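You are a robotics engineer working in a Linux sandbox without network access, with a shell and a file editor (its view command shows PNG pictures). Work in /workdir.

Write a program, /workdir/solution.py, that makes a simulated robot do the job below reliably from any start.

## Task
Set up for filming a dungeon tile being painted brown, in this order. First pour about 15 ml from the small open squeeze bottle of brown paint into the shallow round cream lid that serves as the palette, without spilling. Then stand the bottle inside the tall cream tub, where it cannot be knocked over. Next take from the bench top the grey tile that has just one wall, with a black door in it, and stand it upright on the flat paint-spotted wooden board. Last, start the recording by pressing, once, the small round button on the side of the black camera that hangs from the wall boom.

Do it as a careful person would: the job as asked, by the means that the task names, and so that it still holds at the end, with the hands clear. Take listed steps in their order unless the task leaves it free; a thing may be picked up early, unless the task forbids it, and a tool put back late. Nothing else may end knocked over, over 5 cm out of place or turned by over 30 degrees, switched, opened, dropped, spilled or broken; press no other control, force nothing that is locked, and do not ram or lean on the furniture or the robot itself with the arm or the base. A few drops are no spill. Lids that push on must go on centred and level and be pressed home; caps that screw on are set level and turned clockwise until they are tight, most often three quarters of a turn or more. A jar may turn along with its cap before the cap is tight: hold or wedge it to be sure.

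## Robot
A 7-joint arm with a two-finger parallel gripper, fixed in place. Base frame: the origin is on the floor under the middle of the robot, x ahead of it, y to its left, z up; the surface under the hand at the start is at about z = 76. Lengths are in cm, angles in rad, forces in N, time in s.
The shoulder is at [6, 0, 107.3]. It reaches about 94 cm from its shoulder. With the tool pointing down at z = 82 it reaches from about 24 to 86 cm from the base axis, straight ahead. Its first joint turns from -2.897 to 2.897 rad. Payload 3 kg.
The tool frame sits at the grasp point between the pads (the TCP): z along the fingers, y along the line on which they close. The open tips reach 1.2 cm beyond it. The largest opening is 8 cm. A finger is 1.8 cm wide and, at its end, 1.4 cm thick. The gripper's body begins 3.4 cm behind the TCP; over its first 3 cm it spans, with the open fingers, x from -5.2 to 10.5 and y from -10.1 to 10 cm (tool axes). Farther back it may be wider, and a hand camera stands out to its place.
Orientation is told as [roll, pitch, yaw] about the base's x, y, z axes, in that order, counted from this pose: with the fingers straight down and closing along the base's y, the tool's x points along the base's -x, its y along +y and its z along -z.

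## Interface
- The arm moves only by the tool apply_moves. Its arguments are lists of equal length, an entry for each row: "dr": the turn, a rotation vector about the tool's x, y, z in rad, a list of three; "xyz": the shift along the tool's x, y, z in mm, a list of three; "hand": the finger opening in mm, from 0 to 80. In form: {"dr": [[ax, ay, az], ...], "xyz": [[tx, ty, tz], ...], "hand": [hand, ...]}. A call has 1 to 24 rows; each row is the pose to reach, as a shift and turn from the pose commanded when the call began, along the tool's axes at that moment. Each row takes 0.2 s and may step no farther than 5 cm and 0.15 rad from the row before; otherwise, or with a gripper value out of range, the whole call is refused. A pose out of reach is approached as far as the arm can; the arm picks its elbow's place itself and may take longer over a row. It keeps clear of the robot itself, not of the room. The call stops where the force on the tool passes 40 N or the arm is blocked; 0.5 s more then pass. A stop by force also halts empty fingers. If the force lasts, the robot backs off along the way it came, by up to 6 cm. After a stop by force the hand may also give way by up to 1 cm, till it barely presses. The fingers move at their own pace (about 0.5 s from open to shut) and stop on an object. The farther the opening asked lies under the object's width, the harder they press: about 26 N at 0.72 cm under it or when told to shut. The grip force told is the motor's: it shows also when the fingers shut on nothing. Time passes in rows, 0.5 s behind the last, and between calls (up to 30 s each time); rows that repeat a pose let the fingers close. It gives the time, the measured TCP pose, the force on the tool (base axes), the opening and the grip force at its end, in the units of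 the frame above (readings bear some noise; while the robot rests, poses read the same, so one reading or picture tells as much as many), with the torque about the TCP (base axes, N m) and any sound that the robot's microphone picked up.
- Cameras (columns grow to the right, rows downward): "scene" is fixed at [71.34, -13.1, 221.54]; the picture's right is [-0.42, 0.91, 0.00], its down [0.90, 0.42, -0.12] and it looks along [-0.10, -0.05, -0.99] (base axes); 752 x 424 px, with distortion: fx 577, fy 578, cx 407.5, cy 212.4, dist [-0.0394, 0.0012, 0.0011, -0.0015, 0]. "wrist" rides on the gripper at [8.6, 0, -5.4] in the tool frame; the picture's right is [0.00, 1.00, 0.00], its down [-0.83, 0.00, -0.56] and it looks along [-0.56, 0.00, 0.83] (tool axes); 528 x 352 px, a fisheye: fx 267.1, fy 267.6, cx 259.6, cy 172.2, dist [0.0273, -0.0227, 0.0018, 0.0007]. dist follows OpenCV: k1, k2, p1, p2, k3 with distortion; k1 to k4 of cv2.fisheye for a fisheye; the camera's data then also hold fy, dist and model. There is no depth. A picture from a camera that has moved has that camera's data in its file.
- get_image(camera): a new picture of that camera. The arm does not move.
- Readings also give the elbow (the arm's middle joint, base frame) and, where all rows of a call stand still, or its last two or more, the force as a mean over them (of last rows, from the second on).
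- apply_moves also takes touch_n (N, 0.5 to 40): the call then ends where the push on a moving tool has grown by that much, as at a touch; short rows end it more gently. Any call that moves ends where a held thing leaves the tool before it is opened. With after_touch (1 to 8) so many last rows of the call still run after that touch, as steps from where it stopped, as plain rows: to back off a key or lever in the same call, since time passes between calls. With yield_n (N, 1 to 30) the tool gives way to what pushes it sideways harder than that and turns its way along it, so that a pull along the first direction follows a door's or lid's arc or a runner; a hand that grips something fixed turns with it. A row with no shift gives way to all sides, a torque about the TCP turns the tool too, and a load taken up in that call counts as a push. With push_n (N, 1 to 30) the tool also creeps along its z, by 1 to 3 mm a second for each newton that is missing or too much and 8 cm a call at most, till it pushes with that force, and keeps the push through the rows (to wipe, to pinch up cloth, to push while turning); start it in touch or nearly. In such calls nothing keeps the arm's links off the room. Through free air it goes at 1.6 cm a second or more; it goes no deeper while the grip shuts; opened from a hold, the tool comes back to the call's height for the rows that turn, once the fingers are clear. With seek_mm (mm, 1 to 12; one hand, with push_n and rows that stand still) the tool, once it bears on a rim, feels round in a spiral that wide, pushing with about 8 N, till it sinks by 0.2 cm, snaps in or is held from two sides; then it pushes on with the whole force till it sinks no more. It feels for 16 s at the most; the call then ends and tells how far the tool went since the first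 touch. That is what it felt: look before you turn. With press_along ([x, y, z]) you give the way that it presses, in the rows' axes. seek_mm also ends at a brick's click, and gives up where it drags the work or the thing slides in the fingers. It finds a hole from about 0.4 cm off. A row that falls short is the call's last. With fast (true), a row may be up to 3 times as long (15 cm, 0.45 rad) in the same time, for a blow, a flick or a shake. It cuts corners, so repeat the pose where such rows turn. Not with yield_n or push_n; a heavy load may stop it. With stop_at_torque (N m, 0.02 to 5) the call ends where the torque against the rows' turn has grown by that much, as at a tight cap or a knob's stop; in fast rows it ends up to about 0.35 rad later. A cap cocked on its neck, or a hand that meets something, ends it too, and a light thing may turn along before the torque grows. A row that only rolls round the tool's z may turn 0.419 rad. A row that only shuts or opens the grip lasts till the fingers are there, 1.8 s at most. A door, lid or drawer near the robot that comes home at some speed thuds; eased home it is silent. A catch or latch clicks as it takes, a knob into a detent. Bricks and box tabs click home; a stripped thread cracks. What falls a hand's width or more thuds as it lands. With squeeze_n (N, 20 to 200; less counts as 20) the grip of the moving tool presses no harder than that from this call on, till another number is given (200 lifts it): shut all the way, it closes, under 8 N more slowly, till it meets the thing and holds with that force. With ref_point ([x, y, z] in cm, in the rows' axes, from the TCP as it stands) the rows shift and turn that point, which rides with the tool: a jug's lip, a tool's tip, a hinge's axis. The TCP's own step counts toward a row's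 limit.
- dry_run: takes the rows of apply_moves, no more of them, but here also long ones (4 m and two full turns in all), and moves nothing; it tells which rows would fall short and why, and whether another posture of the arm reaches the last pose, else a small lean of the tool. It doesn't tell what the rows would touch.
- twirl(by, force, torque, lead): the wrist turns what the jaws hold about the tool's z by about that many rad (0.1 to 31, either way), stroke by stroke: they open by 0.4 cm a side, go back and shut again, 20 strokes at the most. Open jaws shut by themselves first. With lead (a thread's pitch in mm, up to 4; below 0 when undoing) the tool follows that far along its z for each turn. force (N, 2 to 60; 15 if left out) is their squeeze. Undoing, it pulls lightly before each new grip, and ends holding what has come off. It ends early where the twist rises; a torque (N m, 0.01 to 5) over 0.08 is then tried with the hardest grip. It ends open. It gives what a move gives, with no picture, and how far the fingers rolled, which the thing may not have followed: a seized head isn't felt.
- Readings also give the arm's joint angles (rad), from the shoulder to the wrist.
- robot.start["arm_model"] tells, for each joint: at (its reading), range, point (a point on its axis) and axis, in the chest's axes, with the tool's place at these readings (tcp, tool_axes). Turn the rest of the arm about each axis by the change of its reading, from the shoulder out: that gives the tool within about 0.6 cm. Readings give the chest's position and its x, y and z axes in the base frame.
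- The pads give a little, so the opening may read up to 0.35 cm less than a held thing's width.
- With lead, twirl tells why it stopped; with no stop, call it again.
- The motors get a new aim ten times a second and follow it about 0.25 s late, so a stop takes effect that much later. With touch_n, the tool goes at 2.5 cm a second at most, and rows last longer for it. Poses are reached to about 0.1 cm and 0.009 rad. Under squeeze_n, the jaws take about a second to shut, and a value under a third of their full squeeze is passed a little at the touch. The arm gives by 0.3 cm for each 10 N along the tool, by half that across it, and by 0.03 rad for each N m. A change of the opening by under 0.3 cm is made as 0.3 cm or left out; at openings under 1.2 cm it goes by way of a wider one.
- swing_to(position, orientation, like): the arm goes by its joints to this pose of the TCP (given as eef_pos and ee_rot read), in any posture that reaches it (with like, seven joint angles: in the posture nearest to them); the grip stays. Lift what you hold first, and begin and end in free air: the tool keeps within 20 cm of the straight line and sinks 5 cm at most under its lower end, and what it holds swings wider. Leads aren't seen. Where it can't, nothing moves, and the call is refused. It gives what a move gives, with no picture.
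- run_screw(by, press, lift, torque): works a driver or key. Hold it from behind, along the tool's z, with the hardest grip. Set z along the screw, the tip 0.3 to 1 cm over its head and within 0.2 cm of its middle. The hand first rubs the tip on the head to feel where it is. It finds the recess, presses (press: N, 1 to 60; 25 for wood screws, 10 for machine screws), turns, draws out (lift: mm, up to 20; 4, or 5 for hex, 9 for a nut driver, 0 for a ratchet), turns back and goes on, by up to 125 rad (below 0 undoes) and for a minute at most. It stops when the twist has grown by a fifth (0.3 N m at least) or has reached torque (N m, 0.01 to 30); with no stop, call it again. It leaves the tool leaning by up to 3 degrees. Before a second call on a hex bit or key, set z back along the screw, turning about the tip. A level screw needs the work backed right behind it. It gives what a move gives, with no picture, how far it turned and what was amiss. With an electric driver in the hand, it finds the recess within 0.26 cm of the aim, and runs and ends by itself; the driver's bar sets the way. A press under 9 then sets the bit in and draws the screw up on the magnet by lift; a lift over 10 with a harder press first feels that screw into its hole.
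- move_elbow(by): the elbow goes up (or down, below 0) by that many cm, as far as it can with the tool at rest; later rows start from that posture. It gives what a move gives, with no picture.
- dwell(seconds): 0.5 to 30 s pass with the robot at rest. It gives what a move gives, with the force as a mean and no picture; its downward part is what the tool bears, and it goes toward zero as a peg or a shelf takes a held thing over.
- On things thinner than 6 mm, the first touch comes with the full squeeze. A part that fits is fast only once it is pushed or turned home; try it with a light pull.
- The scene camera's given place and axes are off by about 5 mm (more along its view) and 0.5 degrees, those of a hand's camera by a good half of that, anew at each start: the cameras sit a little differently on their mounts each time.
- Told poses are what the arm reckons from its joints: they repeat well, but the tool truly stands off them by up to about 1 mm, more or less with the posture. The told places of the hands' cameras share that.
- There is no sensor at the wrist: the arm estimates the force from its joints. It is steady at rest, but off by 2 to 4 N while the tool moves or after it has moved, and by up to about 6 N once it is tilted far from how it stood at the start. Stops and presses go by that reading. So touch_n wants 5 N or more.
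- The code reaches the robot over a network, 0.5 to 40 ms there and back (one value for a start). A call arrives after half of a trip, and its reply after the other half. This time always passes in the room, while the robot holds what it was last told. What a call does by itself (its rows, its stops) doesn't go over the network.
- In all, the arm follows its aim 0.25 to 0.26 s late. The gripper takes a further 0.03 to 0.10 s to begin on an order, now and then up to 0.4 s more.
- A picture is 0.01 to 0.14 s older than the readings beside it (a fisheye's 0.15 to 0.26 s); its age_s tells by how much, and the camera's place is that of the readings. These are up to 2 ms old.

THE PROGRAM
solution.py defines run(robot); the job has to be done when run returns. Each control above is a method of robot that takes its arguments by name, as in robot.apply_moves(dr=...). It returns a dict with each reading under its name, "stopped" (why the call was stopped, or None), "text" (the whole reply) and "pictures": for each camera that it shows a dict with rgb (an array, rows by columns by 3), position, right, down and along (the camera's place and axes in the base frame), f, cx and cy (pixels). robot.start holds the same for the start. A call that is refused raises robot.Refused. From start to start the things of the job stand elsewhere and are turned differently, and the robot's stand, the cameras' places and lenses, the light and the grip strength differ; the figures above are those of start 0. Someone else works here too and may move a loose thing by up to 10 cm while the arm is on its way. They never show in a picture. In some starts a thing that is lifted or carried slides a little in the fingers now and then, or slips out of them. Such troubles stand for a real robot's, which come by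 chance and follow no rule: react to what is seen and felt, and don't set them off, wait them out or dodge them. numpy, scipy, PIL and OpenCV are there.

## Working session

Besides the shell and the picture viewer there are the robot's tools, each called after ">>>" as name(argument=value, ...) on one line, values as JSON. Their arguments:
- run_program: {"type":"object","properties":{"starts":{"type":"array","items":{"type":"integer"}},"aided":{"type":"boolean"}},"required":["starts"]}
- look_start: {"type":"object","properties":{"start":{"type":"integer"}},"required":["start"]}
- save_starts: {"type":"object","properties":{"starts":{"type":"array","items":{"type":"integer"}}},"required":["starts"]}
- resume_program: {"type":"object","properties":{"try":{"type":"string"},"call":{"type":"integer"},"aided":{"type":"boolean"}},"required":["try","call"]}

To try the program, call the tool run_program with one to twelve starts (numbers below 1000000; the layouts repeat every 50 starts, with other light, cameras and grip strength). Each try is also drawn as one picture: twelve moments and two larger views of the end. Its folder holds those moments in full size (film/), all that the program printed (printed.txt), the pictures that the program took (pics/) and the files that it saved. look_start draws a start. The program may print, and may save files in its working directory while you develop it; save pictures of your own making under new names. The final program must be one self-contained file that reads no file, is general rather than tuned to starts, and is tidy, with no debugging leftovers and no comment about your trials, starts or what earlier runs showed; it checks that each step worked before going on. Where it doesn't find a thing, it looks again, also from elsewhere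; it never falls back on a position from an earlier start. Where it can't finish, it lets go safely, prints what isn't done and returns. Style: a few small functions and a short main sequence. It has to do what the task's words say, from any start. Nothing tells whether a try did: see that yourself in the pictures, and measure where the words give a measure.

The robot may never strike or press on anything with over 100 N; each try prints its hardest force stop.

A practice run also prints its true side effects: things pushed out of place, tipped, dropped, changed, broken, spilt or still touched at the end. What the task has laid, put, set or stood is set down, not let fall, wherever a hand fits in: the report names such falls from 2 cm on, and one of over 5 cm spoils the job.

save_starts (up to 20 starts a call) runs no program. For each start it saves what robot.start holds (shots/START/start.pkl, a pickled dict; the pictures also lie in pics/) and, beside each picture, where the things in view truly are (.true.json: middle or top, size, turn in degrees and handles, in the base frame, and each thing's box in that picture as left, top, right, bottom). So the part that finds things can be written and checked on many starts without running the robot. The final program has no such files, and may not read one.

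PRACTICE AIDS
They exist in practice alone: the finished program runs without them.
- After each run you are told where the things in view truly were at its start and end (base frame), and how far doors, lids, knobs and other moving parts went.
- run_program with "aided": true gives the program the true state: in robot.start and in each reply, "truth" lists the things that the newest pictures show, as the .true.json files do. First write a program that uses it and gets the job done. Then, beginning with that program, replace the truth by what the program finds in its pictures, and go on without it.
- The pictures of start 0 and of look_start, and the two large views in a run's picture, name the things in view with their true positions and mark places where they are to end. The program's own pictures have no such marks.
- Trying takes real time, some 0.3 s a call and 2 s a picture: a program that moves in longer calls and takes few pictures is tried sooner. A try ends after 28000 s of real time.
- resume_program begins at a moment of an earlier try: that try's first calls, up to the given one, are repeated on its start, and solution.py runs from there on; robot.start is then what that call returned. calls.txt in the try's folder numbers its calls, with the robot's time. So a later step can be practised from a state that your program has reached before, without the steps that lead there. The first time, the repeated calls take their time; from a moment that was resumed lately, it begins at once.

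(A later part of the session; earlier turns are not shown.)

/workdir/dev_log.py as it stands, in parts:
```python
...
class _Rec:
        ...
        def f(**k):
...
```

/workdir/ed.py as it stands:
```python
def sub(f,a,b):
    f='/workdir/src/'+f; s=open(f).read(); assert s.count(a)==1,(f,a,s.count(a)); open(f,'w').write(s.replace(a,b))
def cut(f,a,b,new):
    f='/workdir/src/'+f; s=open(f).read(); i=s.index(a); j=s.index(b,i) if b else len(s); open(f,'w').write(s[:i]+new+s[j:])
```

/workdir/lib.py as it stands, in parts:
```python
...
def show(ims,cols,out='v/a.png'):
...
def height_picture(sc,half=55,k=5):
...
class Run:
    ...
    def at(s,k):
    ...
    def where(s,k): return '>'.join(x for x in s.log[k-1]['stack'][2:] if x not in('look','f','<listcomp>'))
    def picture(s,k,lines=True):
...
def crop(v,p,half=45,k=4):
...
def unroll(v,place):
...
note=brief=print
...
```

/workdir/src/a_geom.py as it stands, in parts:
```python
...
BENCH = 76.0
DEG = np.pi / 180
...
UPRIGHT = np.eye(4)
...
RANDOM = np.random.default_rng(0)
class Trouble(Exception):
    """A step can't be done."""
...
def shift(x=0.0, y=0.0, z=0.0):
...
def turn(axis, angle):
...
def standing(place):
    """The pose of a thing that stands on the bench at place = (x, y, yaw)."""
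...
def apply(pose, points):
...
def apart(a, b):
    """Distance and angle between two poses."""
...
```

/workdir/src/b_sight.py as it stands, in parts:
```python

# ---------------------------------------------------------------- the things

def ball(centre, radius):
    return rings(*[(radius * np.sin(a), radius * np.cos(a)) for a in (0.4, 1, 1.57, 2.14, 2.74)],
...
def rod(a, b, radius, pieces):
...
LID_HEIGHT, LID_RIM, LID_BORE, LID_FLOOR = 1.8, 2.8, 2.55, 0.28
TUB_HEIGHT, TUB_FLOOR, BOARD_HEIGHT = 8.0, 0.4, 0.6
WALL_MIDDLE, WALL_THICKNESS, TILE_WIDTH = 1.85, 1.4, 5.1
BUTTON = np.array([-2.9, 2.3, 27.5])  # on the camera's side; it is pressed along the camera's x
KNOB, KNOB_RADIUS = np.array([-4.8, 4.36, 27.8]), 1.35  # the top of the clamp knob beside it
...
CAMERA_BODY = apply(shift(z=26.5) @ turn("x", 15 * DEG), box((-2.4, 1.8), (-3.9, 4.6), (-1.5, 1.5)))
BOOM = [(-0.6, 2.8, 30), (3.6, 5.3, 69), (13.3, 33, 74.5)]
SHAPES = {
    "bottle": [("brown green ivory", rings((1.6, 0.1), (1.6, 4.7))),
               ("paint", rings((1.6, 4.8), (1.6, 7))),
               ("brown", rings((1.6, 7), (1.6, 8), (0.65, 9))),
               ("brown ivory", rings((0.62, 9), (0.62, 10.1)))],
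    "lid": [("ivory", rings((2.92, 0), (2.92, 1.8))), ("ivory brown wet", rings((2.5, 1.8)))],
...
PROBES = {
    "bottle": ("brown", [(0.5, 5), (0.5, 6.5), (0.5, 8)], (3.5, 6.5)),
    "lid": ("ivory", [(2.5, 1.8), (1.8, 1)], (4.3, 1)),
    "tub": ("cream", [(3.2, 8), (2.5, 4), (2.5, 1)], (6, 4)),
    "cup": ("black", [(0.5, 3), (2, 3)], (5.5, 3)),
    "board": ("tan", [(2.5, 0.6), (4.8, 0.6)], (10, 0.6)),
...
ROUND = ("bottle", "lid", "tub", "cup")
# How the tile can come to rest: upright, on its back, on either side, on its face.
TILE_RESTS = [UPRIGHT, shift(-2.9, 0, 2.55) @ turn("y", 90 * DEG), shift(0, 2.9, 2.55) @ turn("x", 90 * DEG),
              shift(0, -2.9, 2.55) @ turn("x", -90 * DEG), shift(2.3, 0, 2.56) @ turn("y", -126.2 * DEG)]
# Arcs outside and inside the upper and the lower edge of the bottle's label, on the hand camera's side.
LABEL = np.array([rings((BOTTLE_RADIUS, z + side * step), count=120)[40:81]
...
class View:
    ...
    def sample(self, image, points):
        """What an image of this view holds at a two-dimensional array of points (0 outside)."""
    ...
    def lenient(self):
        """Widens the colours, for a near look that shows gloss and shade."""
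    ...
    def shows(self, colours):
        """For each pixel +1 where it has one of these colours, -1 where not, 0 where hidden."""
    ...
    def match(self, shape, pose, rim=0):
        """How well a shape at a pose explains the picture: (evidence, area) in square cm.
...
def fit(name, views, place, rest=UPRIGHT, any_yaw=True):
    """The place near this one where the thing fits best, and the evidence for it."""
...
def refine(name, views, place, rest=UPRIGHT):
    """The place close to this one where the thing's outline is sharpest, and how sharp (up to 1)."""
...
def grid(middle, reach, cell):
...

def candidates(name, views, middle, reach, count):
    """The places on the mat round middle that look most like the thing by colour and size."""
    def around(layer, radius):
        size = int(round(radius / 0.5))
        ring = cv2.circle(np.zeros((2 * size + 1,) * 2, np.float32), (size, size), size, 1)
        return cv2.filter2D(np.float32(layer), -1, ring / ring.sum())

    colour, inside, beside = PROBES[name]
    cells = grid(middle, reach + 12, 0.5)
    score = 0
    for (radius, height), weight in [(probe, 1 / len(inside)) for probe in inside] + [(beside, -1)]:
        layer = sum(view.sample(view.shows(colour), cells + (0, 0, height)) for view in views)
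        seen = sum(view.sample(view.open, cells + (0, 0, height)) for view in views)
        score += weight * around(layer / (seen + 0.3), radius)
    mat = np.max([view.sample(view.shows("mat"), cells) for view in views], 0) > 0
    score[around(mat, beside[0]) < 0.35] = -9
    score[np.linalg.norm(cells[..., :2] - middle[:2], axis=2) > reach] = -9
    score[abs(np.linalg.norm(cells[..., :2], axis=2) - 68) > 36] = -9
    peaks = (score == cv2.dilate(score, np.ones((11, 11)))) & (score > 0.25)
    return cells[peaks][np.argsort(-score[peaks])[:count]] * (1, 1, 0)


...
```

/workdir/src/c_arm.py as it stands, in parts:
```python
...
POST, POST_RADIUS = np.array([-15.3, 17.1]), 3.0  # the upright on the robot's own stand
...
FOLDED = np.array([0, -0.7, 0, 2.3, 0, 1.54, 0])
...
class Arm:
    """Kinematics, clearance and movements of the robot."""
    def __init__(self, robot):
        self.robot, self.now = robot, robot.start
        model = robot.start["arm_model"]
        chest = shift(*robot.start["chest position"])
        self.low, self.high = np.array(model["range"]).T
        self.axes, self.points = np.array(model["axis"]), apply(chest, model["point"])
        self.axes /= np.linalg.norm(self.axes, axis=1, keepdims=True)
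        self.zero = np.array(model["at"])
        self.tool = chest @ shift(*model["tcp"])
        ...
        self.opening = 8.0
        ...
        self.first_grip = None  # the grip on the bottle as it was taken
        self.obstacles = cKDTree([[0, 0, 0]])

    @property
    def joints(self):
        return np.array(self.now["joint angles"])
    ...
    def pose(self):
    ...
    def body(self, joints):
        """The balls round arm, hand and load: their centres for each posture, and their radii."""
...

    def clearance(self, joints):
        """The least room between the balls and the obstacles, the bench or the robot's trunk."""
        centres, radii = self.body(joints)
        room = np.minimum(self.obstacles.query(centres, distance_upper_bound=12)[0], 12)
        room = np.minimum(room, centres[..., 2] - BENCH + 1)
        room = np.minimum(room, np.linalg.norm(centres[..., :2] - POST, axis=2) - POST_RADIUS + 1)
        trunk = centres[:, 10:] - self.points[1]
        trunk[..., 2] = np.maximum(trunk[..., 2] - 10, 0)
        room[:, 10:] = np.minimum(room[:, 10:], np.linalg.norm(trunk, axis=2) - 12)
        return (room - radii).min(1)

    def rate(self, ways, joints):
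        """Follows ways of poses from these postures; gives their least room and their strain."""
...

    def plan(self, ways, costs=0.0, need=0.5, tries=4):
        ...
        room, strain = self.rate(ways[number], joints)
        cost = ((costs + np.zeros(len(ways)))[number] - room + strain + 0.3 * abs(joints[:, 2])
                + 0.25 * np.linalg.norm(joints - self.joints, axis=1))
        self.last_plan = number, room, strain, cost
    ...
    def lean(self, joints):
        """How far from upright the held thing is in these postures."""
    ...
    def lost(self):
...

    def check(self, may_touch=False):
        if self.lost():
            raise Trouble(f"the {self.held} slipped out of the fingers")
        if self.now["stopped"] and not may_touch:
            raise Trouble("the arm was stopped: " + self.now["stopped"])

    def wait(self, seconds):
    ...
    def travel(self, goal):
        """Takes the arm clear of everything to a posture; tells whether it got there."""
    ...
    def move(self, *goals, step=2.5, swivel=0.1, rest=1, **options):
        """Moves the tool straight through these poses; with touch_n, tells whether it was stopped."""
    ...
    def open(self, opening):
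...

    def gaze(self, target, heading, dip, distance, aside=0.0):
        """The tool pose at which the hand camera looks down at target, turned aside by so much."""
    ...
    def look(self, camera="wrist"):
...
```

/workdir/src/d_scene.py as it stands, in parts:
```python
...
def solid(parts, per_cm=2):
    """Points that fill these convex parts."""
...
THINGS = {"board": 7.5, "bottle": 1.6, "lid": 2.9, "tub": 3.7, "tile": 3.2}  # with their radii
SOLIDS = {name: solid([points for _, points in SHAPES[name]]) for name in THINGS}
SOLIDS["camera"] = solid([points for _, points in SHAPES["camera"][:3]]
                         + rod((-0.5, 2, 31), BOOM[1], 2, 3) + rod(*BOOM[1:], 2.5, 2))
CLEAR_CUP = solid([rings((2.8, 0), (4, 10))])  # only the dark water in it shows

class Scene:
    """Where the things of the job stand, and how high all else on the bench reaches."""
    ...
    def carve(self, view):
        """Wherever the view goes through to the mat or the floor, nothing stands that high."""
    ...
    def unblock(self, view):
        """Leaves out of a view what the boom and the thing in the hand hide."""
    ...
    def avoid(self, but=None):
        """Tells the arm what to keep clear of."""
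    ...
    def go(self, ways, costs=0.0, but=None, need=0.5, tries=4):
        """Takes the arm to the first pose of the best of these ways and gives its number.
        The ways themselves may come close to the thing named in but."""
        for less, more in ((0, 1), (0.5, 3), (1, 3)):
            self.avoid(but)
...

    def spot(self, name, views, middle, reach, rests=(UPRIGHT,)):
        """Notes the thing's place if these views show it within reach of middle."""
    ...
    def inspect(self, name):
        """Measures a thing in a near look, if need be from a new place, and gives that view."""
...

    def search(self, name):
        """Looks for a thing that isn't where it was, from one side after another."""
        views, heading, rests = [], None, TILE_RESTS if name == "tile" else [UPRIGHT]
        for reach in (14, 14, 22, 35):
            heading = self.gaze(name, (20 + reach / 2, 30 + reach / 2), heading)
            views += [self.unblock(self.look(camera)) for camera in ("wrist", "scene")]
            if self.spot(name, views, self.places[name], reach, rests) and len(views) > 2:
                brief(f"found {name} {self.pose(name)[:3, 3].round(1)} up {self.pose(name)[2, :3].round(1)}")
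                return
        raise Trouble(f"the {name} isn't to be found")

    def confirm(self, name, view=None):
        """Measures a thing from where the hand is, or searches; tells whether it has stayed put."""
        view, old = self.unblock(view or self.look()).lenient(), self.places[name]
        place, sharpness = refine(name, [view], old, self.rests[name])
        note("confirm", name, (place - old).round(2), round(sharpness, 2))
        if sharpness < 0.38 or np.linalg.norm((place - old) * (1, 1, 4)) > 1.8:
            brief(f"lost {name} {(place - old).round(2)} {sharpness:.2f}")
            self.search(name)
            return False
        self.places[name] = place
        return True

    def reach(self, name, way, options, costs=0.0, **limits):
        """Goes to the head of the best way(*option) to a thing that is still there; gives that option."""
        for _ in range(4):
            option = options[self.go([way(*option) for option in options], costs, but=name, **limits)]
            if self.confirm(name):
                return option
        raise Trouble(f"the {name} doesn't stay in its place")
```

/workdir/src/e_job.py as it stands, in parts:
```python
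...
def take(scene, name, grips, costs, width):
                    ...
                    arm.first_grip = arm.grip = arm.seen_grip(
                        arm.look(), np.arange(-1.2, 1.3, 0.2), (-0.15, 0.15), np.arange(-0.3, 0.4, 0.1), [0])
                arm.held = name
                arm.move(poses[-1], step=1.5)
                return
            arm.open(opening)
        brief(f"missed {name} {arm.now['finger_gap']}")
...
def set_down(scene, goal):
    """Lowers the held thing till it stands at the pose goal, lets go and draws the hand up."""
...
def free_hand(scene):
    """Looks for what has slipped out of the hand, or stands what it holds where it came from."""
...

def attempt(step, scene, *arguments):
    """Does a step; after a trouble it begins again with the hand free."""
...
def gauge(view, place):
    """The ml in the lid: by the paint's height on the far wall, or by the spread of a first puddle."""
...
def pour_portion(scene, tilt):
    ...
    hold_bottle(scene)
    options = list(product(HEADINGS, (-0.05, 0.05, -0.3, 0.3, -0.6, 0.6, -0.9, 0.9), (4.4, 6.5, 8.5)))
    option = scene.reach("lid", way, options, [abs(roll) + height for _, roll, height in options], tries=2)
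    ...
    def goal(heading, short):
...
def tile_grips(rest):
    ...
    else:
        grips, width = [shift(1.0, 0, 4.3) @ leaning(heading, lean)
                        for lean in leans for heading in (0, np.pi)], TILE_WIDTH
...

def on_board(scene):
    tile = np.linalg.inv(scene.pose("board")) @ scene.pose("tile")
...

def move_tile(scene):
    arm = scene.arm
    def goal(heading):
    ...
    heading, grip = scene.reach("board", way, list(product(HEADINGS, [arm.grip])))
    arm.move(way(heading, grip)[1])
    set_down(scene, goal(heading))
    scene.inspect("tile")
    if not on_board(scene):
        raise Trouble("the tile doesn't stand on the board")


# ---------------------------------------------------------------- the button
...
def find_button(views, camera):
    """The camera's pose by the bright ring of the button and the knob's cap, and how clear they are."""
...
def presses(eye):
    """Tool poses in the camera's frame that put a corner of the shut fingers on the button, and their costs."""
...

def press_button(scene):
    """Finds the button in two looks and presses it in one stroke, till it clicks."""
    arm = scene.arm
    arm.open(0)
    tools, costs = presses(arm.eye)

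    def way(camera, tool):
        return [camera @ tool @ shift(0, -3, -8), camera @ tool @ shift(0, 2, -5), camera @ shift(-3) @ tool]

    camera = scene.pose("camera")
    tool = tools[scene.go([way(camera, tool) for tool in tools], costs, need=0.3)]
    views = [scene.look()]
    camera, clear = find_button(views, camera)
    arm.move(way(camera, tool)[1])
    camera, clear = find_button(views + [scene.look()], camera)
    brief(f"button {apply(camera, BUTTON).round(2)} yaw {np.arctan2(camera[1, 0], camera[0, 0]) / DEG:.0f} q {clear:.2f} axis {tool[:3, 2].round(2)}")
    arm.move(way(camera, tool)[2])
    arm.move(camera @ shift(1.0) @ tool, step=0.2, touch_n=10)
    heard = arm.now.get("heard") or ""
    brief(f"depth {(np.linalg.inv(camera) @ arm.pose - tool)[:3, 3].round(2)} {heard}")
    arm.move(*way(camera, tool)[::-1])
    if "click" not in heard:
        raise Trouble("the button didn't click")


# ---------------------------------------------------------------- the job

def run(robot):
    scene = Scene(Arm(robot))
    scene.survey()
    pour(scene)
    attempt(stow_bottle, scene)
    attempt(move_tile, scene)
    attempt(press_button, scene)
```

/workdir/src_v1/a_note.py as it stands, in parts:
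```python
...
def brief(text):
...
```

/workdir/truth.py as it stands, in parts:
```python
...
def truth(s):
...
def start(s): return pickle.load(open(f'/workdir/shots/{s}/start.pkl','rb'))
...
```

```bash
cd /workdir && export OMP_NUM_THREADS=1 OPENBLAS_NUM_THREADS=1; python3 - <<'EOF'
from ed import *
B,C,D,E='b_sight.py','c_arm.py','d_scene.py','e_job.py'
cut(B,"# How the tile can come to rest","# Arcs outside",'''# How the tile comes to rest: upright, on its back or on either side.
TILE_RESTS = [UPRIGHT, shift(-2.9, 0, 2.55) @ turn("y", 90 * DEG),
              shift(0, 2.9, 2.55) @ turn("x", 90 * DEG), shift(0, -2.9, 2.55) @ turn("x", -90 * DEG)]
''')
cut(B,"def candidates",None,'''def candidates(name, views, middle, reach, count, vacant):
    """The places round middle that look most like the thing by colour and size.

    They lie amid the mat or, with vacant, in the cells that this function allows."""
    def around(layer, radius):
        size = int(round(radius / 0.5))
        ring = cv2.circle(np.zeros((2 * size + 1,) * 2, np.float32), (size, size), size, 1)
        return cv2.filter2D(np.float32(layer), -1, ring / ring.sum())

    colour, inside, beside = PROBES[name]
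    cells = grid(middle, reach + 12, 0.5)
    score = 0
    for (radius, height), weight in [(probe, 1 / len(inside)) for probe in inside] + [(beside, -1)]:
        layer = sum(view.sample(view.shows(colour), cells + (0, 0, height)) for view in views)
        seen = sum(view.sample(view.open, cells + (0, 0, height)) for view in views)
        score += weight * around(layer / (seen + 0.3), radius)
    mat = np.max([view.sample(view.shows("mat"), cells) for view in views], 0) > 0
    score[around(vacant(cells), 1.5) < 0.7 if vacant else around(mat, beside[0]) < 0.35] = -9
    score[np.linalg.norm(cells[..., :2] - middle[:2], axis=2) > reach] = -9
    score[abs(np.linalg.norm(cells[..., :2], axis=2) - 67) > 37] = -9
    peaks = (score == cv2.dilate(score, np.ones((11, 11)))) & (score > 0.25)
    return cells[peaks][np.argsort(-score[peaks])[:count]] * (1, 1, 0)


def find(name, views, middle, reach, rests=(UPRIGHT,), count=5, vacant=None):
    """Fits the thing at its likeliest places; gives (quality up to 1, place, rest)s, the best first."""
    found = []
    for spot in candidates(name, views, middle, reach, count, vacant):
        place, evidence, rest = max([(*fit(name, views, spot, rest), rest) for rest in rests], key=lambda f: f[1])
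        votes, area = sum(view.match(SHAPES[name], standing(place) @ rest, 0.8) for view in views)
        if name == "tile":
            rival = max(fit(other, views, spot)[1] for other in ("floor tile", "corner tile"))
            votes = min(votes, 4 * (evidence - rival) + 0.3 * area)
        if np.linalg.norm((place - spot)[:2]) < 5:
            found.append((votes, area, place, rest))
    most = max([entry[1] for entry in found], default=0)
    return sorted([(votes / (0.7 * area + 0.3 * most + 3), place, rest) for votes, area, place, rest in found],
                  key=lambda entry: -entry[0])
''')
sub(C,'''        cost = ((costs + np.zeros(len(ways)))[number] - room + strain + 0.3 * abs(joints[:, 2])
                + 0.25 * np.linalg.norm(joints - self.joints, axis=1))''','''        cost = ((costs + np.zeros(len(ways)))[number] - room + 2 * np.maximum(1.2 - room, 0) + strain
                + 0.3 * abs(joints[:, 2]) + 0.25 * np.linalg.norm(joints - self.joints, axis=1))''')
sub(C,'''        if self.now["stopped"] and not may_touch:
''','''        if self.now["stopped"] and not may_touch:
            self.wariness += 0.7
''')
sub(C,'''    def check(self, may_touch=False):
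''','''    def check(self, may_touch=False):
        self.clicks += "click" in (self.now.get("heard") or "")
''')
sub(C,'''        self.obstacles = cKDTree([[0, 0, 0]])
''','''        self.obstacles = cKDTree([[0, 0, 0]])
        self.wariness = 0.0  # more room to keep, after the arm has met something
        self.clicks = 0
''')
cut(D,'SOLIDS["camera"]','CLEAR_CUP','''SOLIDS["camera"] = solid([(CAMERA_BODY[:, None] + ball(0, 0.7)[::4]).reshape(-1, 3), ball(KNOB + (1, 0, 0), 1.7),
                          ball((0.2, -0.2, 24.2), 1.8), *rod((-0.5, 2, 31), BOOM[1], 2.5, 3), *rod(*BOOM[1:], 3, 2)])
''')
sub(D,"for less, more in ((0, 1), (0.5, 3), (1, 3)):","for less, more in ((-self.arm.wariness, 1), (0.5, 3), (1, 3)):")
cut(D,"    def spot(","    def gaze(",'''    def spot(self, name, views, middle, reach, lead=1.0, **options):
        """Notes the thing's place if the views show it near middle, that much clearer than anywhere else."""
        found = find(name, views, middle, reach, **options)
        others = [quality for quality, place, _ in found if np.linalg.norm((place - found[0][1])[:2]) > 5]
        good = bool(found) and found[0][0] > max(0.25, lead * max(others, default=0))
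        if good:
            _, self.places[name], self.rests[name] = found[0]
        return good

    def survey(self):
        """Looks over the bench from the folded arm, from more sides until all is found."""
        arm, hand, above = self.arm, [], []
        ahead = np.arctan2(self.middle[1], self.middle[0] - 6)
        here = np.clip(arm.joints[0] - ahead, -0.4, 0.4)
        for sides, lead in (([here, np.copysign(0.75, here), -np.copysign(0.75, here)], 1.25),
                            ([-0.3, 0.3], 1.1), ([1.1, -1.1], 1.0)):
            for side in sides:
                arm.travel(FOLDED + [np.clip(ahead + side, -2.4, 1.65), 0, 0, 0, 0, 0, 0.65 * side])
                hand.append(arm.look())
                above.append(arm.look("scene"))
                if len(hand) == 1 and self.spot("camera", hand + above, self.middle, 70):
                    arm.obstacles = cKDTree(apply(self.pose("camera"), SOLIDS["camera"]))
            missing = self.take_stock(hand, above[-2:], lead)
            if not missing:
                return
            brief(f"survey missed {missing}")
        raise Trouble(f"the {missing} isn't to be found")

    def take_stock(self, hand, above, lead):
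        """Finds all things and obstacles in these views; gives the name of a thing that is missing."""
        views = hand + above
        if not self.spot("camera", views, self.middle, 70, lead):
            return "camera"
        if not self.spot("board", [self.unblock(view) for view in views], self.middle, 70, lead):
            return "board"
        by_hand, from_above = (fit("board", some, self.places["board"], any_yaw=False)[0] for some in (hand, above))
        drift = np.clip(by_hand - from_above, -2.5, 2.5) * (1, 1, 0)
        self.drift += drift
        for view in above:
            view.eye = view.eye + drift
        for name in THINGS:
            if not self.spot(name, views, self.middle, 70, lead):
                return name
        self.cups = [place for quality, place, _ in find("cup", views, self.middle, 70, count=8) if quality > 0.2]
        for view in views:
            self.carve(view)
        for name, radius in THINGS.items():
            self.heights[np.linalg.norm(self.cells[..., :2] - self.places[name][:2], axis=2) < radius + 2] = 0
        return None

    def vacant(self, points):
        """Which of these points lie where nothing else has stood."""
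        rows, columns = np.moveaxis(np.clip(points[..., :2].round() + 115, 0, 230).astype(int), -1, 0)
        return self.heights[rows, columns] == 0

    def over_board(self, name, margin):
        """Whether the thing's middle lies that far inside the board's edges."""
        middle = apply(np.linalg.inv(self.pose("board")), [*self.places[name][:2], BENCH])
        return (abs(middle[:2]) < BOARD_SIZE / 2 - margin).all()

''')
cut(D,"    def search(","    def reach(",'''    def search(self, name):
        """Looks for a thing that isn't where it was, from one side after another."""
        views, heading, middle = [], None, self.places[name]
        rests = TILE_RESTS if name == "tile" else [UPRIGHT]
        for reach, vacant in ((14, self.vacant), (16, self.vacant), (25, self.vacant), (25, None), (45, self.vacant)):
            heading = self.gaze(name, (20 + reach / 2, 30 + reach / 2), heading)
            views += [self.unblock(self.look(camera)) for camera in ("wrist", "scene")]
            if self.spot(name, views, middle, reach, 1.1, rests=rests, vacant=vacant) and len(views) > 2:
                if name != "board" and self.over_board(name, -1):
                    self.rests[name] = shift(z=BOARD_HEIGHT) @ self.rests[name]
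                brief(f"found {name} {self.pose(name)[:3, 3].round(1)} up {self.pose(name)[2, :3].round(1)}")
                return
        raise Trouble(f"the {name} isn't to be found")

    def measure(self, name, view):
        """Notes a thing's place anew if a near view shows it close to the old one; tells whether it does."""
        old = self.places[name]
        place, sharpness = refine(name, [self.unblock(view).lenient()], old, self.rests[name])
        note("confirm", name, (place - old).round(2), round(sharpness, 2))
        there = sharpness > 0.35 and np.linalg.norm((place - old) * (1, 1, 4)) < 1.8
        if there:
            self.places[name] = place
        if not there or sharpness < 0.42: brief(f"{'dim' if there else 'lost'} {name} {(place - old).round(2)} {sharpness:.2f}")
        return there

    def confirm(self, name, view=None):
        """Measures a thing from where the hand is, or searches; tells whether it has stayed put."""
        there = self.measure(name, view or self.look())
        if not there:
            self.search(name)
        return there

    def watch(self, name):
        """Makes sure of a thing's place at the last moment, when the hand can't go searching."""
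        if not self.measure(name, self.look()):
            raise Trouble(f"the {name} has left its place")

''')
sub(B,"TUB_HEIGHT, TUB_FLOOR, BOARD_HEIGHT = 8.0, 0.4, 0.6","TUB_HEIGHT, TUB_FLOOR = 8.0, 0.4\nBOARD_SIZE, BOARD_HEIGHT = np.array([14, 11]), 0.6")
cut(E,"def attempt(","\n\n# ------",'''def attempt(step, scene, *arguments, tries=4):
    """Does a step; after a trouble it begins again with the hand free."""
    for count in range(tries):
        try:
            if count:
                free_hand(scene)
            return step(scene, *arguments)
        except (Trouble, scene.arm.robot.Refused) as trouble:
            brief(f"TROUBLE {trouble}"[:70])
            if count == tries - 1:
                raise
''')
sub(E,"(-0.05, 0.05, -0.3, 0.3, -0.6, 0.6, -0.9, 0.9)","(-0.3, 0.3, -0.6, 0.6, -0.9, 0.9)")
sub(E,'''            arm.look()
            if apart(arm.pose''','''            scene.watch("lid")
            if apart(arm.pose''')
sub(E,'''    arm.look()
    arm.move(way(*option)[1])
    set_down(scene, goal(*option))
    scene.look()
''','''    scene.watch("tub")
    arm.move(way(*option)[1])
    set_down(scene, goal(*option))


def stow(scene):
    """Stands the bottle in the tub and makes sure that the tub still stands round it."""
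    attempt(stow_bottle, scene)
    scene.inspect("tub")
    if np.linalg.norm((scene.places["tub"] - scene.places["bottle"])[:2]) > 3:
        raise Trouble("the bottle isn't in the tub")
''')
sub(E,'''shift(1.0, 0, 4.3) @ leaning''','''shift(0.7, 0, 4.3) @ leaning''')
cut(E,"def on_board","def move_tile","")
sub(E,'''    arm.move(way(heading, grip)[1])
    set_down(scene, goal(heading))
    scene.inspect("tile")
    if not on_board(scene):
''','''    arm.move(way(heading, grip)[1])
    scene.watch("board")
    set_down(scene, goal(heading))
    scene.inspect("tile")
    scene.inspect("board")
    if scene.rests["tile"][2, 2] < 0.9 or not scene.over_board("tile", 3):
''')
cut(E,"def press_button",None,'''def press_button(scene):
    """Finds the button in two looks and presses it in one stroke."""
    arm = scene.arm
    arm.open(0)
    tools, costs = presses(arm.eye)

    def way(camera, tool):
        return [camera @ tool @ shift(0, -3, -8), camera @ tool @ shift(0, 2, -5), camera @ shift(-3) @ tool]

    camera = scene.pose("camera")
    tool = tools[scene.go([way(camera, tool) for tool in tools], costs + RANDOM.random(len(costs)), need=0.3)]
    views = [scene.look()]
    camera, _ = find_button(views, camera)
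    arm.move(way(camera, tool)[1])
    camera, clear = find_button(views + [scene.look()], camera)
    brief(f"button {apply(camera, BUTTON).round(2)} yaw {np.arctan2(camera[1, 0], camera[0, 0]) / DEG:.0f} q {clear:.2f}")
    if clear > 0.5:
        scene.places["camera"] = np.array([*camera[:2, 3], np.arctan2(camera[1, 0], camera[0, 0])])
        arm.move(way(camera, tool)[2])
        arm.move(camera @ shift(1.0) @ tool, step=0.2, touch_n=10)
        brief(f"depth {(np.linalg.inv(camera) @ arm.pose - tool)[:3, 3].round(2)} {arm.now.get('heard')}")
        arm.move(way(camera, tool)[2])
    arm.move(*way(camera, tool)[1::-1])


def start_recording(scene):
    """Presses the button; tries again only if it hasn't clicked."""
    before = scene.arm.clicks
    for _ in range(4):
        try:
            press_button(scene)
        except Trouble as trouble:
            print("At the button:", trouble)
        if scene.arm.clicks > before:
            return
    raise Trouble("the button doesn't click")


# ---------------------------------------------------------------- the job

STEPS = [("find the things", Scene.survey),
         ("pour the paint", pour),
         ("stand the bottle in the tub", stow),
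         ("stand the tile on the board", lambda scene: attempt(move_tile, scene)),
         ("start the recording", start_recording)]


def withdraw(scene):
    """Stands what is still held back on the bench and folds the arm."""
    arm = scene.arm
    if arm.lost():
        arm.open(8)
    free_hand(scene)
    arm.travel(FOLDED + [np.clip(arm.joints[0], -1.5, 1.5), 0, 0, 0, 0, 0, 0])


def run(robot):
    scene = Scene(Arm(robot))
    for number, (_, step) in enumerate(STEPS):
        try:
            step(scene)
        except (Trouble, robot.Refused) as trouble:
            print(f"Stopped, as {trouble}. Not done:", "; ".join(task for task, _ in STEPS[number:]))
            break
    try:
        attempt(withdraw, scene, tries=2)
    except (Trouble, robot.Refused) as trouble:
        print("The arm stays where it is, as", trouble)
''')
EOF
sh mk.sh dev_log.py; python3 -c "
from lib import *
print({k:len(v) for k,v in SOLIDS.items()})"
```

```text
1288 solution.py
{'board': 1334, 'bottle': 799, 'lid': 643, 'tub': 1804, 'tile': 311, 'camera': 16670}
```

>>> run_program(starts=[2,8,13,17,18,19], aided=true)

```text
start 2: the program ran to its end; ended at 220 s after 107 calls; force stops 0; side effects: none; picture: runs/035_start2/film.png
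truly, at the start (base frame, cm): earth stone paint bottle middle [21.8, 59.2, 81.1], turned -163.0 degrees; palette lid middle [60.0, 29.7, 76.9], turned 122.0 degrees; cream mixing tub middle [46.0, 74.0, 80.0], turned -64.0 degrees; single doorway tile middle [19.6, 66.4, 78.9], turned 127.0 degrees; drying board middle [33.1, 52.9, 76.3], turned -161.0 degrees; overhead camera middle [41.5, 35.8, 102.7], turned to -35.0 degrees (shut -35.0, open 35.0)
truly, at the end (base frame, cm): earth stone paint bottle middle [45.9, 73.9, 81.5], turned -177.0 degrees; palette lid middle [60.0, 29.7, 76.9], turned 122.0 degrees; cream mixing tub middle [46.0, 74.0, 80.0], turned -64.0 degrees; single doorway tile middle [32.9, 53.2, 79.5], turned 124.0 degrees; drying board middle [33.1, 53.0, 76.3], turned -161.0 degrees; overhead camera middle [41.5, 35.8, 102.7], turned to -35.0 degrees (shut -35.0, open 35.0)
truly, parts that move: overhead camera turns from -35 (shut) to 35 (open) degrees: -35 at the start, -35 to -35 on the way, -35 at the end; overhead camera record key slides from 0 (shut) to 2 (open) mm: -0 at the start, -0 to 1.3 on the way, -0 at the end; spare toggle switch turns from -20 (shut) to 20 (open) degrees: -20 at the start, -20 to -20 on the way, -20 at the end; camera boom turns from -12 (shut) to 75 (open) degrees: -12 at the start, -12 to -12 on the way, -12 at the end; tripod camera shutter key slides from 0 (shut) to 2 (open) mm: -0 at the start, -0 to -0 on the way, -0 at the end; tripod camera record key slides from 0 (shut) to 2 (open) mm: -0 at the start, -0 to -0 on the way, -0 at the end; wing unit fourth drawer slides from 0 (shut) to 110 (open) mm: 0 at the start, 0 to 0 on the way, 0 at the end
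tight | follow [ 0.   0.   0.  -2.5] -0.48 | (86.1) | ml 9.3 | tight | (87.8) | ml 15.3 | SLID bottle 65 [ 0.1 -0.   0.4 -0.3] | button [ 40.28  39.06 103.5 ] yaw -31 q 0.95 | depth [ 0.14 -0.03  0.08] click | cpu 67

start 8: the program ran to its end; ended at 272 s after 143 calls; force stops 0; side effects: none; picture: runs/035_start8/film.png
truly, at the start (base frame, cm): earth stone paint bottle middle [41.5, 51.3, 81.1], turned -77.0 degrees; palette lid middle [50.9, 9.8, 76.9], turned -22.0 degrees; cream mixing tub middle [66.0, 57.8, 80.0], turned 34.0 degrees; single doorway tile middle [19.9, 44.1, 78.9], turned -14.0 degrees; drying board middle [30.6, 25.8, 76.3], turned 35.0 degrees; overhead camera middle [55.6, 21.6, 102.7], turned to -35.0 degrees (shut -35.0, open 35.0)
truly, at the end (base frame, cm): earth stone paint bottle middle [65.8, 57.5, 81.5], turned -172.0 degrees; palette lid middle [50.9, 9.8, 76.9], turned -22.0 degrees; cream mixing tub middle [66.0, 57.8, 80.0], turned 34.0 degrees; single doorway tile middle [30.5, 25.7, 79.5], turned -40.0 degrees; drying board middle [30.6, 25.8, 76.3], turned 35.0 degrees; overhead camera middle [55.6, 21.6, 102.7], turned to -34.9 degrees (shut -35.0, open 35.0)
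truly, parts that move: overhead camera turns from -35 (shut) to 35 (open) degrees: -35 at the start, -35 to -34.9 on the way, -34.9 at the end; overhead camera record key slides from 0 (shut) to 2 (open) mm: -0 at the start, -0 to 1.4 on the way, -0 at the end; tripod camera record key slides from 0 (shut) to 2 (open) mm: -0 at the start, -0 to -0 on the way, -0 at the end; tripod camera shutter key slides from 0 (shut) to 2 (open) mm: -0 at the start, -0 to -0 on the way, -0 at the end; centre unit first drawer slides from 0 (shut) to 110 (open) mm: -0 at the start, -0 to -0 on the way, -0 at the end
survey missed tub | STOP 30 take stopped in row 5: the held thing left the tool; the commanded pose is now t | TROUBLE the bottle slipped out of the fingers | found bottle [41.8 51.4 76. ] up [0. 0. 1.] | follow [ 0.  -0.1  0.5 15.8] -0.60 | SLID bottle 70 [-0.2 -0.1  0.  -4.3] | follow [ 0.  -0.1  0.5 19.7] -0.59 | SLID bottle 73 [-0.  -0.  -0.1 -1.1] | (86.0) | ml 7.0 | (88.6) | ml 14.7 | SLID bottle 101 [-0.2  0.1 -0.2  3.8] | follow [ 0.   0.   0.5 23.6] -0.61 | SLID bottle 103 [ 0.   0.2 -0.2 -0.3] | button [ 54.81  24.65 103.5 ] yaw -30 q 0.96 | depth [-0.22  0.01  0.06] click | cpu 84

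start 13: the program ran to its end; ended at 197 s after 104 calls; force stops 0; side effects: none; picture: runs/035_start13/film.png
truly, at the start (base frame, cm): earth stone paint bottle middle [82.0, 26.5, 81.1], turned 33.0 degrees; palette lid middle [68.7, 1.7, 76.9], turned 30.0 degrees; cream mixing tub middle [68.1, 43.5, 80.0], turned -55.0 degrees; single doorway tile middle [48.4, 42.1, 78.9], turned -132.0 degrees; drying board middle [52.1, 17.0, 76.3], turned 128.0 degrees; overhead camera middle [73.3, 4.0, 102.7], turned to -35.0 degrees (shut -35.0, open 35.0)
truly, at the end (base frame, cm): earth stone paint bottle middle [67.9, 43.4, 81.5], turned 33.0 degrees; palette lid middle [68.7, 1.7, 76.9], turned 30.0 degrees; cream mixing tub middle [68.1, 43.5, 80.0], turned -55.0 degrees; single doorway tile middle [52.3, 17.3, 79.5], turned -157.0 degrees; drying board middle [52.1, 17.0, 76.3], turned 128.0 degrees; overhead camera middle [73.3, 4.0, 102.7], turned to -35.0 degrees (shut -35.0, open 35.0)
truly, parts that move: overhead camera turns from -35 (shut) to 35 (open) degrees: -35 at the start, -35 to -35 on the way, -35 at the end; overhead camera record key slides from 0 (shut) to 2 (open) mm: -0 at the start, -0 to 1.4 on the way, -0 at the end; camera boom turns from -12 (shut) to 75 (open) degrees: -12 at the start, -12 to -12 on the way, -12 at the end; tripod camera shutter key slides from 0 (shut) to 2 (open) mm: -0 at the start, -0 to -0 on the way, -0 at the end
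dim bottle [-0.53  0.    0.  ] 0.39 | follow [-0.9  0.  -0.   0. ] -0.52 | (86.3) | ml 9.5 | (88.3) | ml 14.0 | button [ 72.25   7.28 103.63] yaw -29 q 0.93 | depth [ 0.07  0.02 -0.03] click | cpu 50

start 17: the program ran to its end; ended at 221 s after 114 calls; force stops 0; side effects: none; picture: runs/035_start17/film.png
truly, at the start (base frame, cm): earth stone paint bottle middle [60.1, 53.1, 81.1], turned -99.0 degrees; palette lid middle [64.4, 13.1, 76.9], turned 67.0 degrees; cream mixing tub middle [78.3, 38.5, 80.0], turned 23.0 degrees; single doorway tile middle [32.3, 45.2, 78.9], turned 75.0 degrees; drying board middle [51.7, 27.6, 76.3], turned -124.0 degrees; overhead camera middle [69.7, 14.6, 102.7], turned to -35.0 degrees (shut -35.0, open 35.0)
truly, at the end (base frame, cm): earth stone paint bottle middle [78.4, 38.2, 81.5], turned 157.0 degrees; palette lid middle [64.4, 13.1, 76.9], turned 67.0 degrees; cream mixing tub middle [78.3, 38.5, 80.0], turned 23.0 degrees; single doorway tile middle [51.7, 27.6, 79.5], turned 57.0 degrees; drying board middle [51.8, 27.6, 76.3], turned -124.0 degrees; overhead camera record key middle [68.8, 17.8, 103.5], slid to -0.0 (shut 0.0, open 0.2)
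truly, parts that move: overhead camera turns from -35 (shut) to 35 (open) degrees: -35 at the start, -35 to -34.9 on the way, -34.9 at the end; overhead camera record key slides from 0 (shut) to 2 (open) mm: -0 at the start, -0 to 1.5 on the way, -0 at the end; camera boom turns from -12 (shut) to 75 (open) degrees: -12 at the start, -12 to -12 on the way, -12 at the end
(85.9) | ml 7.0 | (89.0) | ml 10.2 | (90.8) | ml 18.8 | button [ 68.64  17.85 103.58] yaw -29 q 0.95 | depth [0.12 0.05 0.03] click | cpu 51

start 18: the program ran to its end; ended at 344 s after 177 calls; force stops 4, the hardest at 55 N; side effects: none; picture: runs/035_start18/film.png
truly, at the start (base frame, cm): earth stone paint bottle middle [70.5, 16.8, 81.1], turned 21.0 degrees; palette lid middle [78.1, -0.2, 76.9], turned 102.0 degrees; cream mixing tub middle [81.2, 42.9, 80.0], turned -92.0 degrees; single doorway tile middle [53.9, 41.7, 78.9], turned -167.0 degrees; drying board middle [60.0, 3.0, 76.3], turned -106.0 degrees
truly, at the end (base frame, cm): earth stone paint bottle middle [80.9, 42.9, 81.5], turned 68.0 degrees; palette lid middle [78.1, -0.2, 76.9], turned 102.0 degrees; cream mixing tub middle [81.2, 42.9, 80.0], turned -92.0 degrees; single doorway tile middle [59.7, 3.0, 79.5], turned 164.0 degrees; drying board middle [60.0, 3.0, 76.3], turned -106.0 degrees
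truly, parts that move: overhead camera turns from -35 (shut) to 35 (open) degrees: -35 at the start, -35 to -34.9 on the way, -34.9 at the end; overhead camera record key slides from 0 (shut) to 2 (open) mm: -0 at the start, -0 to 1.4 on the way, -0 at the end; camera boom turns from -12 (shut) to 75 (open) degrees: -12 at the start, -12 to -12 on the way, -12 at the end
survey missed tub | tight | tight | STOP 40 pour_portion stopped in row 2: the force on the tool passed its limit at 40 N (the readi | STOP 41 pour_portion stopped in row 1: the force on the tool passed its limit at 40 N (the readi | TROUBLE the arm was stopped: stopped in row 1: the force on the tool p | tight | tight | tight | REFUSED swing_to it found no way there; nothing moved | STOP 74 pour_portion stopped in row 4: the force on the tool passed its limit at 55 N (the readi | STOP 75 pour_portion stopped in row 3: the force on the tool passed its limit at 40 N (the readi | TROUBLE the arm was stopped: stopped in row 3: the force on the tool p | tight | tight | follow [-0.7  0.  -0.1  0. ] -0.81 | tight | (86.1) | ml 9.5 | tight | (88.0) | ml 13.6 | tight | tight | tight | tight | button [ 79.33   7.29 103.42] yaw -29 q 0.87 | depth [ 0.   -0.01  0.02] click | cpu 100

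start 19: the program ran to its end; ended at 240 s after 122 calls; force stops 0; side effects: none; picture: runs/035_start19/film.png
truly, at the start (base frame, cm): earth stone paint bottle middle [47.8, 58.0, 81.1], turned -26.0 degrees; palette lid middle [53.1, 12.0, 76.9], turned 52.0 degrees; cream mixing tub middle [64.8, 60.5, 80.0], turned -174.0 degrees; single doorway tile middle [21.5, 65.3, 78.9], turned 2.0 degrees; drying board middle [33.4, 19.9, 76.3], turned 151.0 degrees; overhead camera record key middle [54.7, 24.9, 103.5], slid to -0.0 (shut 0.0, open 0.2); overhead camera middle [55.6, 21.7, 102.7], turned to -35.0 degrees (shut -35.0, open 35.0)
truly, at the end (base frame, cm): earth stone paint bottle middle [64.6, 60.3, 81.5], turned -115.0 degrees; palette lid middle [53.1, 12.0, 76.9], turned 52.0 degrees; cream mixing tub middle [64.8, 60.5, 80.0], turned -174.0 degrees; single doorway tile middle [33.3, 19.7, 79.5], turned -59.0 degrees; drying board middle [33.4, 19.9, 76.3], turned 151.0 degrees; overhead camera middle [55.6, 21.7, 102.7], turned to -34.8 degrees (shut -35.0, open 35.0)
truly, parts that move: overhead camera record key slides from 0 (shut) to 2 (open) mm: -0 at the start, -0 to 1.4 on the way, -0 at the end; overhead camera turns from -35 (shut) to 35 (open) degrees: -35 at the start, -35 to -34.8 on the way, -34.8 at the end
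tight | (86.1) | ml 11.4 | (87.5) | ml 12.5 | (88.2) | ml 18.2 | button [ 54.8   24.9  103.42] yaw -28 q 0.97 | depth [-0.13  0.01 -0.  ] click | cpu 62
```

```bash
cd /workdir && export OMP_NUM_THREADS=1 OPENBLAS_NUM_THREADS=1; grep "pour option" runs/035_start18/notes.txt; cat > t40.py <<'EOF'
from lib import *
np.set_printoptions(precision=1,suppress=True,linewidth=220)
r=Run('035_start18'); ims=[]
for k in (40,74):
    r.at(k); r.scene.avoid('lid'); a=r.arm; c,rad=a.body(a.joints[None]); d,j=a.obstacles.query(c[0]); d-=rad
    print(k,a.now['force'],a.now['eef_pos'],a.now['moment'],[(int(b),d[b].round(1),c[0,b].round(1),a.obstacles.data[j[b]].round(1)) for b in np.argsort(d)[:3]], (c[0,:,2]-rad-BENCH).min())
print(r.scene.places, r.scene.cups)
ks=[max(k for k in r.pics if k<40),max(k for k in r.pics if k<74)]
show([r.picture(k) for k in ks]+[height_picture(r.scene,44,4), cv2.resize(r.start['pictures']['scene']['rgb'],(624,352))],2)
EOF
python3 t40.py; ls runs/035_start18/film
```

```text
pour option [ 1.83 -0.9   4.4 ]
pour option [ 1.83 -0.9   4.4 ]
pour option [ 1.83 -0.9   6.5 ]
pour option [ 2.09 -0.9   6.5 ]
40 [1.9, 2.4, 9.8] [78.34, -0.86, 82.04] [0.51, 0.54, -0.42] [(22, np.float64(1.8), array([67. ,  2.8, 80.8]), array([65.2,  3.1, 76.5])), (21, np.float64(2.1), array([69.2,  1.3, 79. ]), array([65.1,  2.6, 76.5])), (14, np.float64(3.0), array([77.4,  4.2, 92.9]), array([79.3,  3.9, 98.5]))] 0.13846836533078033
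74 [-6.2, -1.8, -4.3] [78.17, -1.41, 82.15] [0.28, -0.41, 0.16] [(22, np.float64(2.2), array([66.9,  2.2, 81.2]), array([65.1,  2.6, 76.5])), (21, np.float64(2.3), array([69.1,  0.7, 79.3]), array([64.8,  1.6, 76.5])), (28, np.float64(2.5), array([73.4,  4.8, 94.7]), array([76.1,  3.4, 99.5]))] 0.44408779909323925
{'camera': array([80.2,  4.5,  5.8]), 'board': array([59.5,  3. ,  1.3]), 'bottle': array([70.2, 16.7,  0.8]), 'lid': array([78.1, -0.1,  0. ]), 'tub': array([80.9, 43.1,  0. ]), 'tile': array([53.1, 41.6,  5. ])} [array([96.1, 20.3,  0. ]), array([96.1, 20.3,  0. ])]
00_0s.png
01_7s.png
02_30s.png
03_71s.png
04_89s.png
05_106s.png
06_136s.png
07_161s.png
08_198s.png
09_241s.png
10_300s.png
11_344s.png
```

View /workdir/v/a.png

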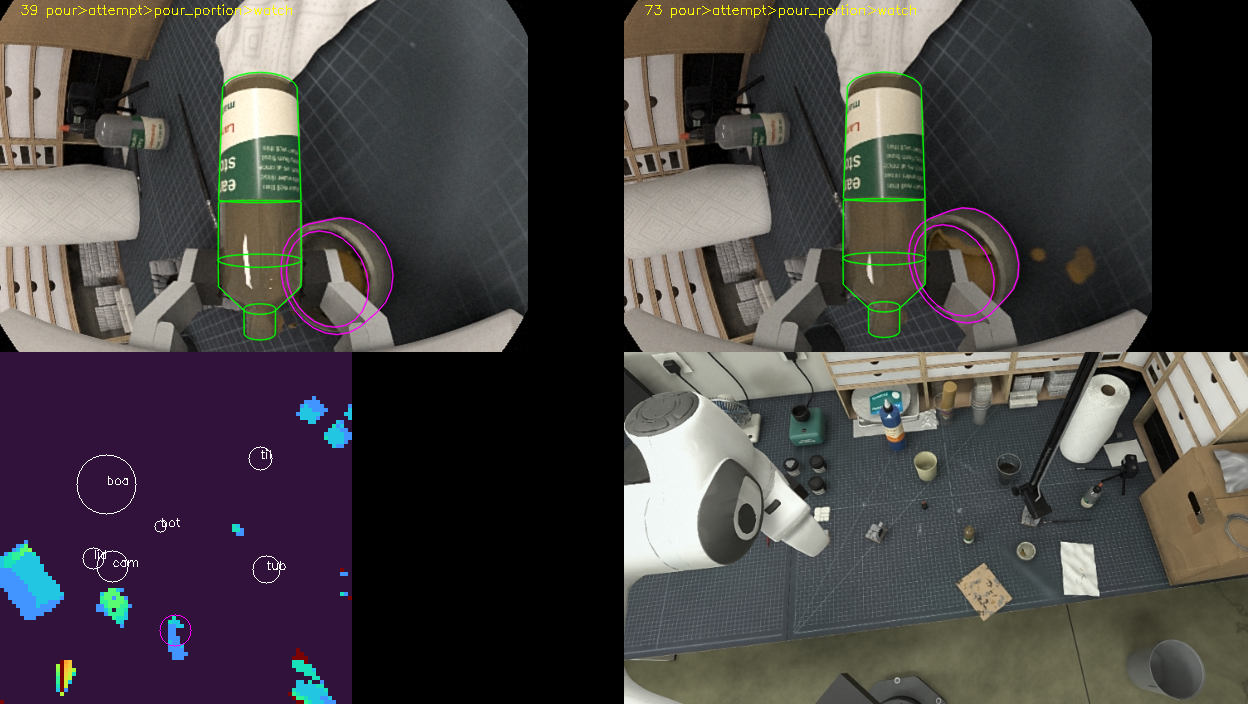

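```bash
cd /workdir && export OMP_NUM_THREADS=1 OPENBLAS_NUM_THREADS=1; cat > t41.py <<'EOF'
from lib import *
np.set_printoptions(precision=1,suppress=True,linewidth=220)
r=Run('035_start18')
for k in (38,40,41,42,74,75):
    r.at(k); a=r.arm; c,rad=a.body(a.joints[None]); z=c[0,:,2]-rad-BENCH
    print(k,r.log[k-1]['reply'].get('stopped'),a.now['force'],a.now['eef_pos'],np.argmin(z),z.min().round(2),'lean',(a.lean(a.joints)/DEG), a.pose[2,:3].round(2).tolist())
EOF
python3 t41.py
```

```text
38 None [0.5, 4.1, 20.0] [78.28, -1.07, 81.73] 21 -0.29 lean [84.2] [0.37, -0.76, -0.53]
40 stopped in row 2: the force on the tool passed its limit at 40 N (the readings are from after the stop); the commanded pose is now the measured one [1.9, 2.4, 9.8] [78.34, -0.86, 82.04] 21 0.14 lean [83.9] [0.37, -0.75, -0.54]
41 stopped in row 1: the force on the tool passed its limit at 40 N (the readings are from after the stop); the commanded pose is now the measured one [-0.3, -0.5, 2.9] [78.31, -0.97, 81.66] 21 -0.25 lean [84.4] [0.38, -0.75, -0.54]
42 None [0.5, 0.1, -0.7] [75.43, -3.15, 82.87] 21 1.86 lean [68.7] [0.14, -0.73, -0.67]
74 stopped in row 4: the force on the tool passed its limit at 55 N (the readings are from after the stop); the commanded pose is now the measured one [-6.2, -1.8, -4.3] [78.17, -1.41, 82.15] 21 0.44 lean [80.5] [0.33, -0.75, -0.58]
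75 stopped in row 3: the force on the tool passed its limit at 40 N (the readings are from after the stop); the commanded pose is now the measured one [0.0, -0.3, 1.0] [78.26, -1.47, 81.56] 21 -0.32 lean [78.9] [0.28, -0.77, -0.57]
```

```bash
cd /workdir && export OMP_NUM_THREADS=1 OPENBLAS_NUM_THREADS=1; python3 - <<'EOF'
from ed import *
cut('c_arm.py','''    def clearance(''','''    def rate(''','''    def clearance(self, joints):
        """The least room between the balls and the obstacles, the bench or the robot's trunk."""
        centres, radii = self.body(joints)
        room = np.minimum(self.obstacles.query(centres, distance_upper_bound=12)[0], 12)
        room = np.minimum(room, np.linalg.norm(centres[..., :2] - POST, axis=2) - POST_RADIUS + 1)
        trunk = centres[:, 10:] - self.points[1]
        trunk[..., 2] = np.maximum(trunk[..., 2] - 10, 0)
        room[:, 10:] = np.minimum(room[:, 10:], np.linalg.norm(trunk, axis=2) - 12)
        height = centres[..., 2] - radii - BENCH + np.where(radii > 2, -0.2, 1)  # fingers and load may go lower
        return np.where(height < 0, -99, np.minimum(room - radii, height + 1)).min(1)

''')
EOF
cat > t42.py <<'EOF'
from lib import *
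import lib
np.set_printoptions(precision=1,suppress=True,linewidth=220)
ims=[]
for f in sys.argv[1:]:
    r=Run(f)
    for k in r.pics:
        if r.where(k)=='pour>attempt>inspect':
            v=r.at(k); p=r.log[k]['places']['lid']; ims.append(np.r_[cv2.resize(crop(v,p,64,4),(360,360)),unroll(v,p)[:230]]); print(f,k,gauge(v,p))
        if r.where(k).endswith('pour_portion>watch'):
            r.at(k); print('   true tilt',r.truth.get('bottle',{}).get('tilt'),'believed',(r.arm.lean(r.arm.joints)/DEG),r.log[k]['reply'].get('time_s'))
show(ims,3)
EOF
python3 t42.py 035_start17 035_start19
```

```text
   true tilt 76 believed [77.5] 66.6
   true tilt 84 believed [85.8] 76.0
   true tilt 84 believed [86.] 80.9
  covered 1.0 rim 2.75 level 0.63
035_start17 41 7.048297707176705
   true tilt 78 believed [79.7] 93.8
   true tilt 87 believed [88.8] 99.8
   true tilt 87 believed [89.2] 109.2
  covered 1.0 rim 2.78 level 0.79
035_start17 55 10.244915785549706
   true tilt 80 believed [80.9] 123.3
   true tilt 89 believed [91.] 132.6
   true tilt 89 believed [90.8] 137.7
  covered 1.0 rim 2.75 level 1.22
035_start17 68 18.76857078066226
   true tilt 78 believed [77.5] 74.0
   true tilt 87 believed [86.1] 83.4
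   true tilt 87 believed [86.1] 88.4
  covered 1.0 rim 2.79 level 0.85
035_start19 43 11.35675131222759
   true tilt 77 believed [78.4] 106.6
   true tilt 87 believed [87.4] 116.2
   true tilt 87 believed [87.5] 121.2
  covered 1.0 rim 2.83 level 0.9
035_start19 59 12.477280749265393
   true tilt 80 believed [79.3] 141.9
   true tilt 89 believed [88.2] 151.3
   true tilt 89 believed [88.2] 156.5
  covered 1.0 rim 2.78 level 1.19
035_start19 75 18.22341246303236
```

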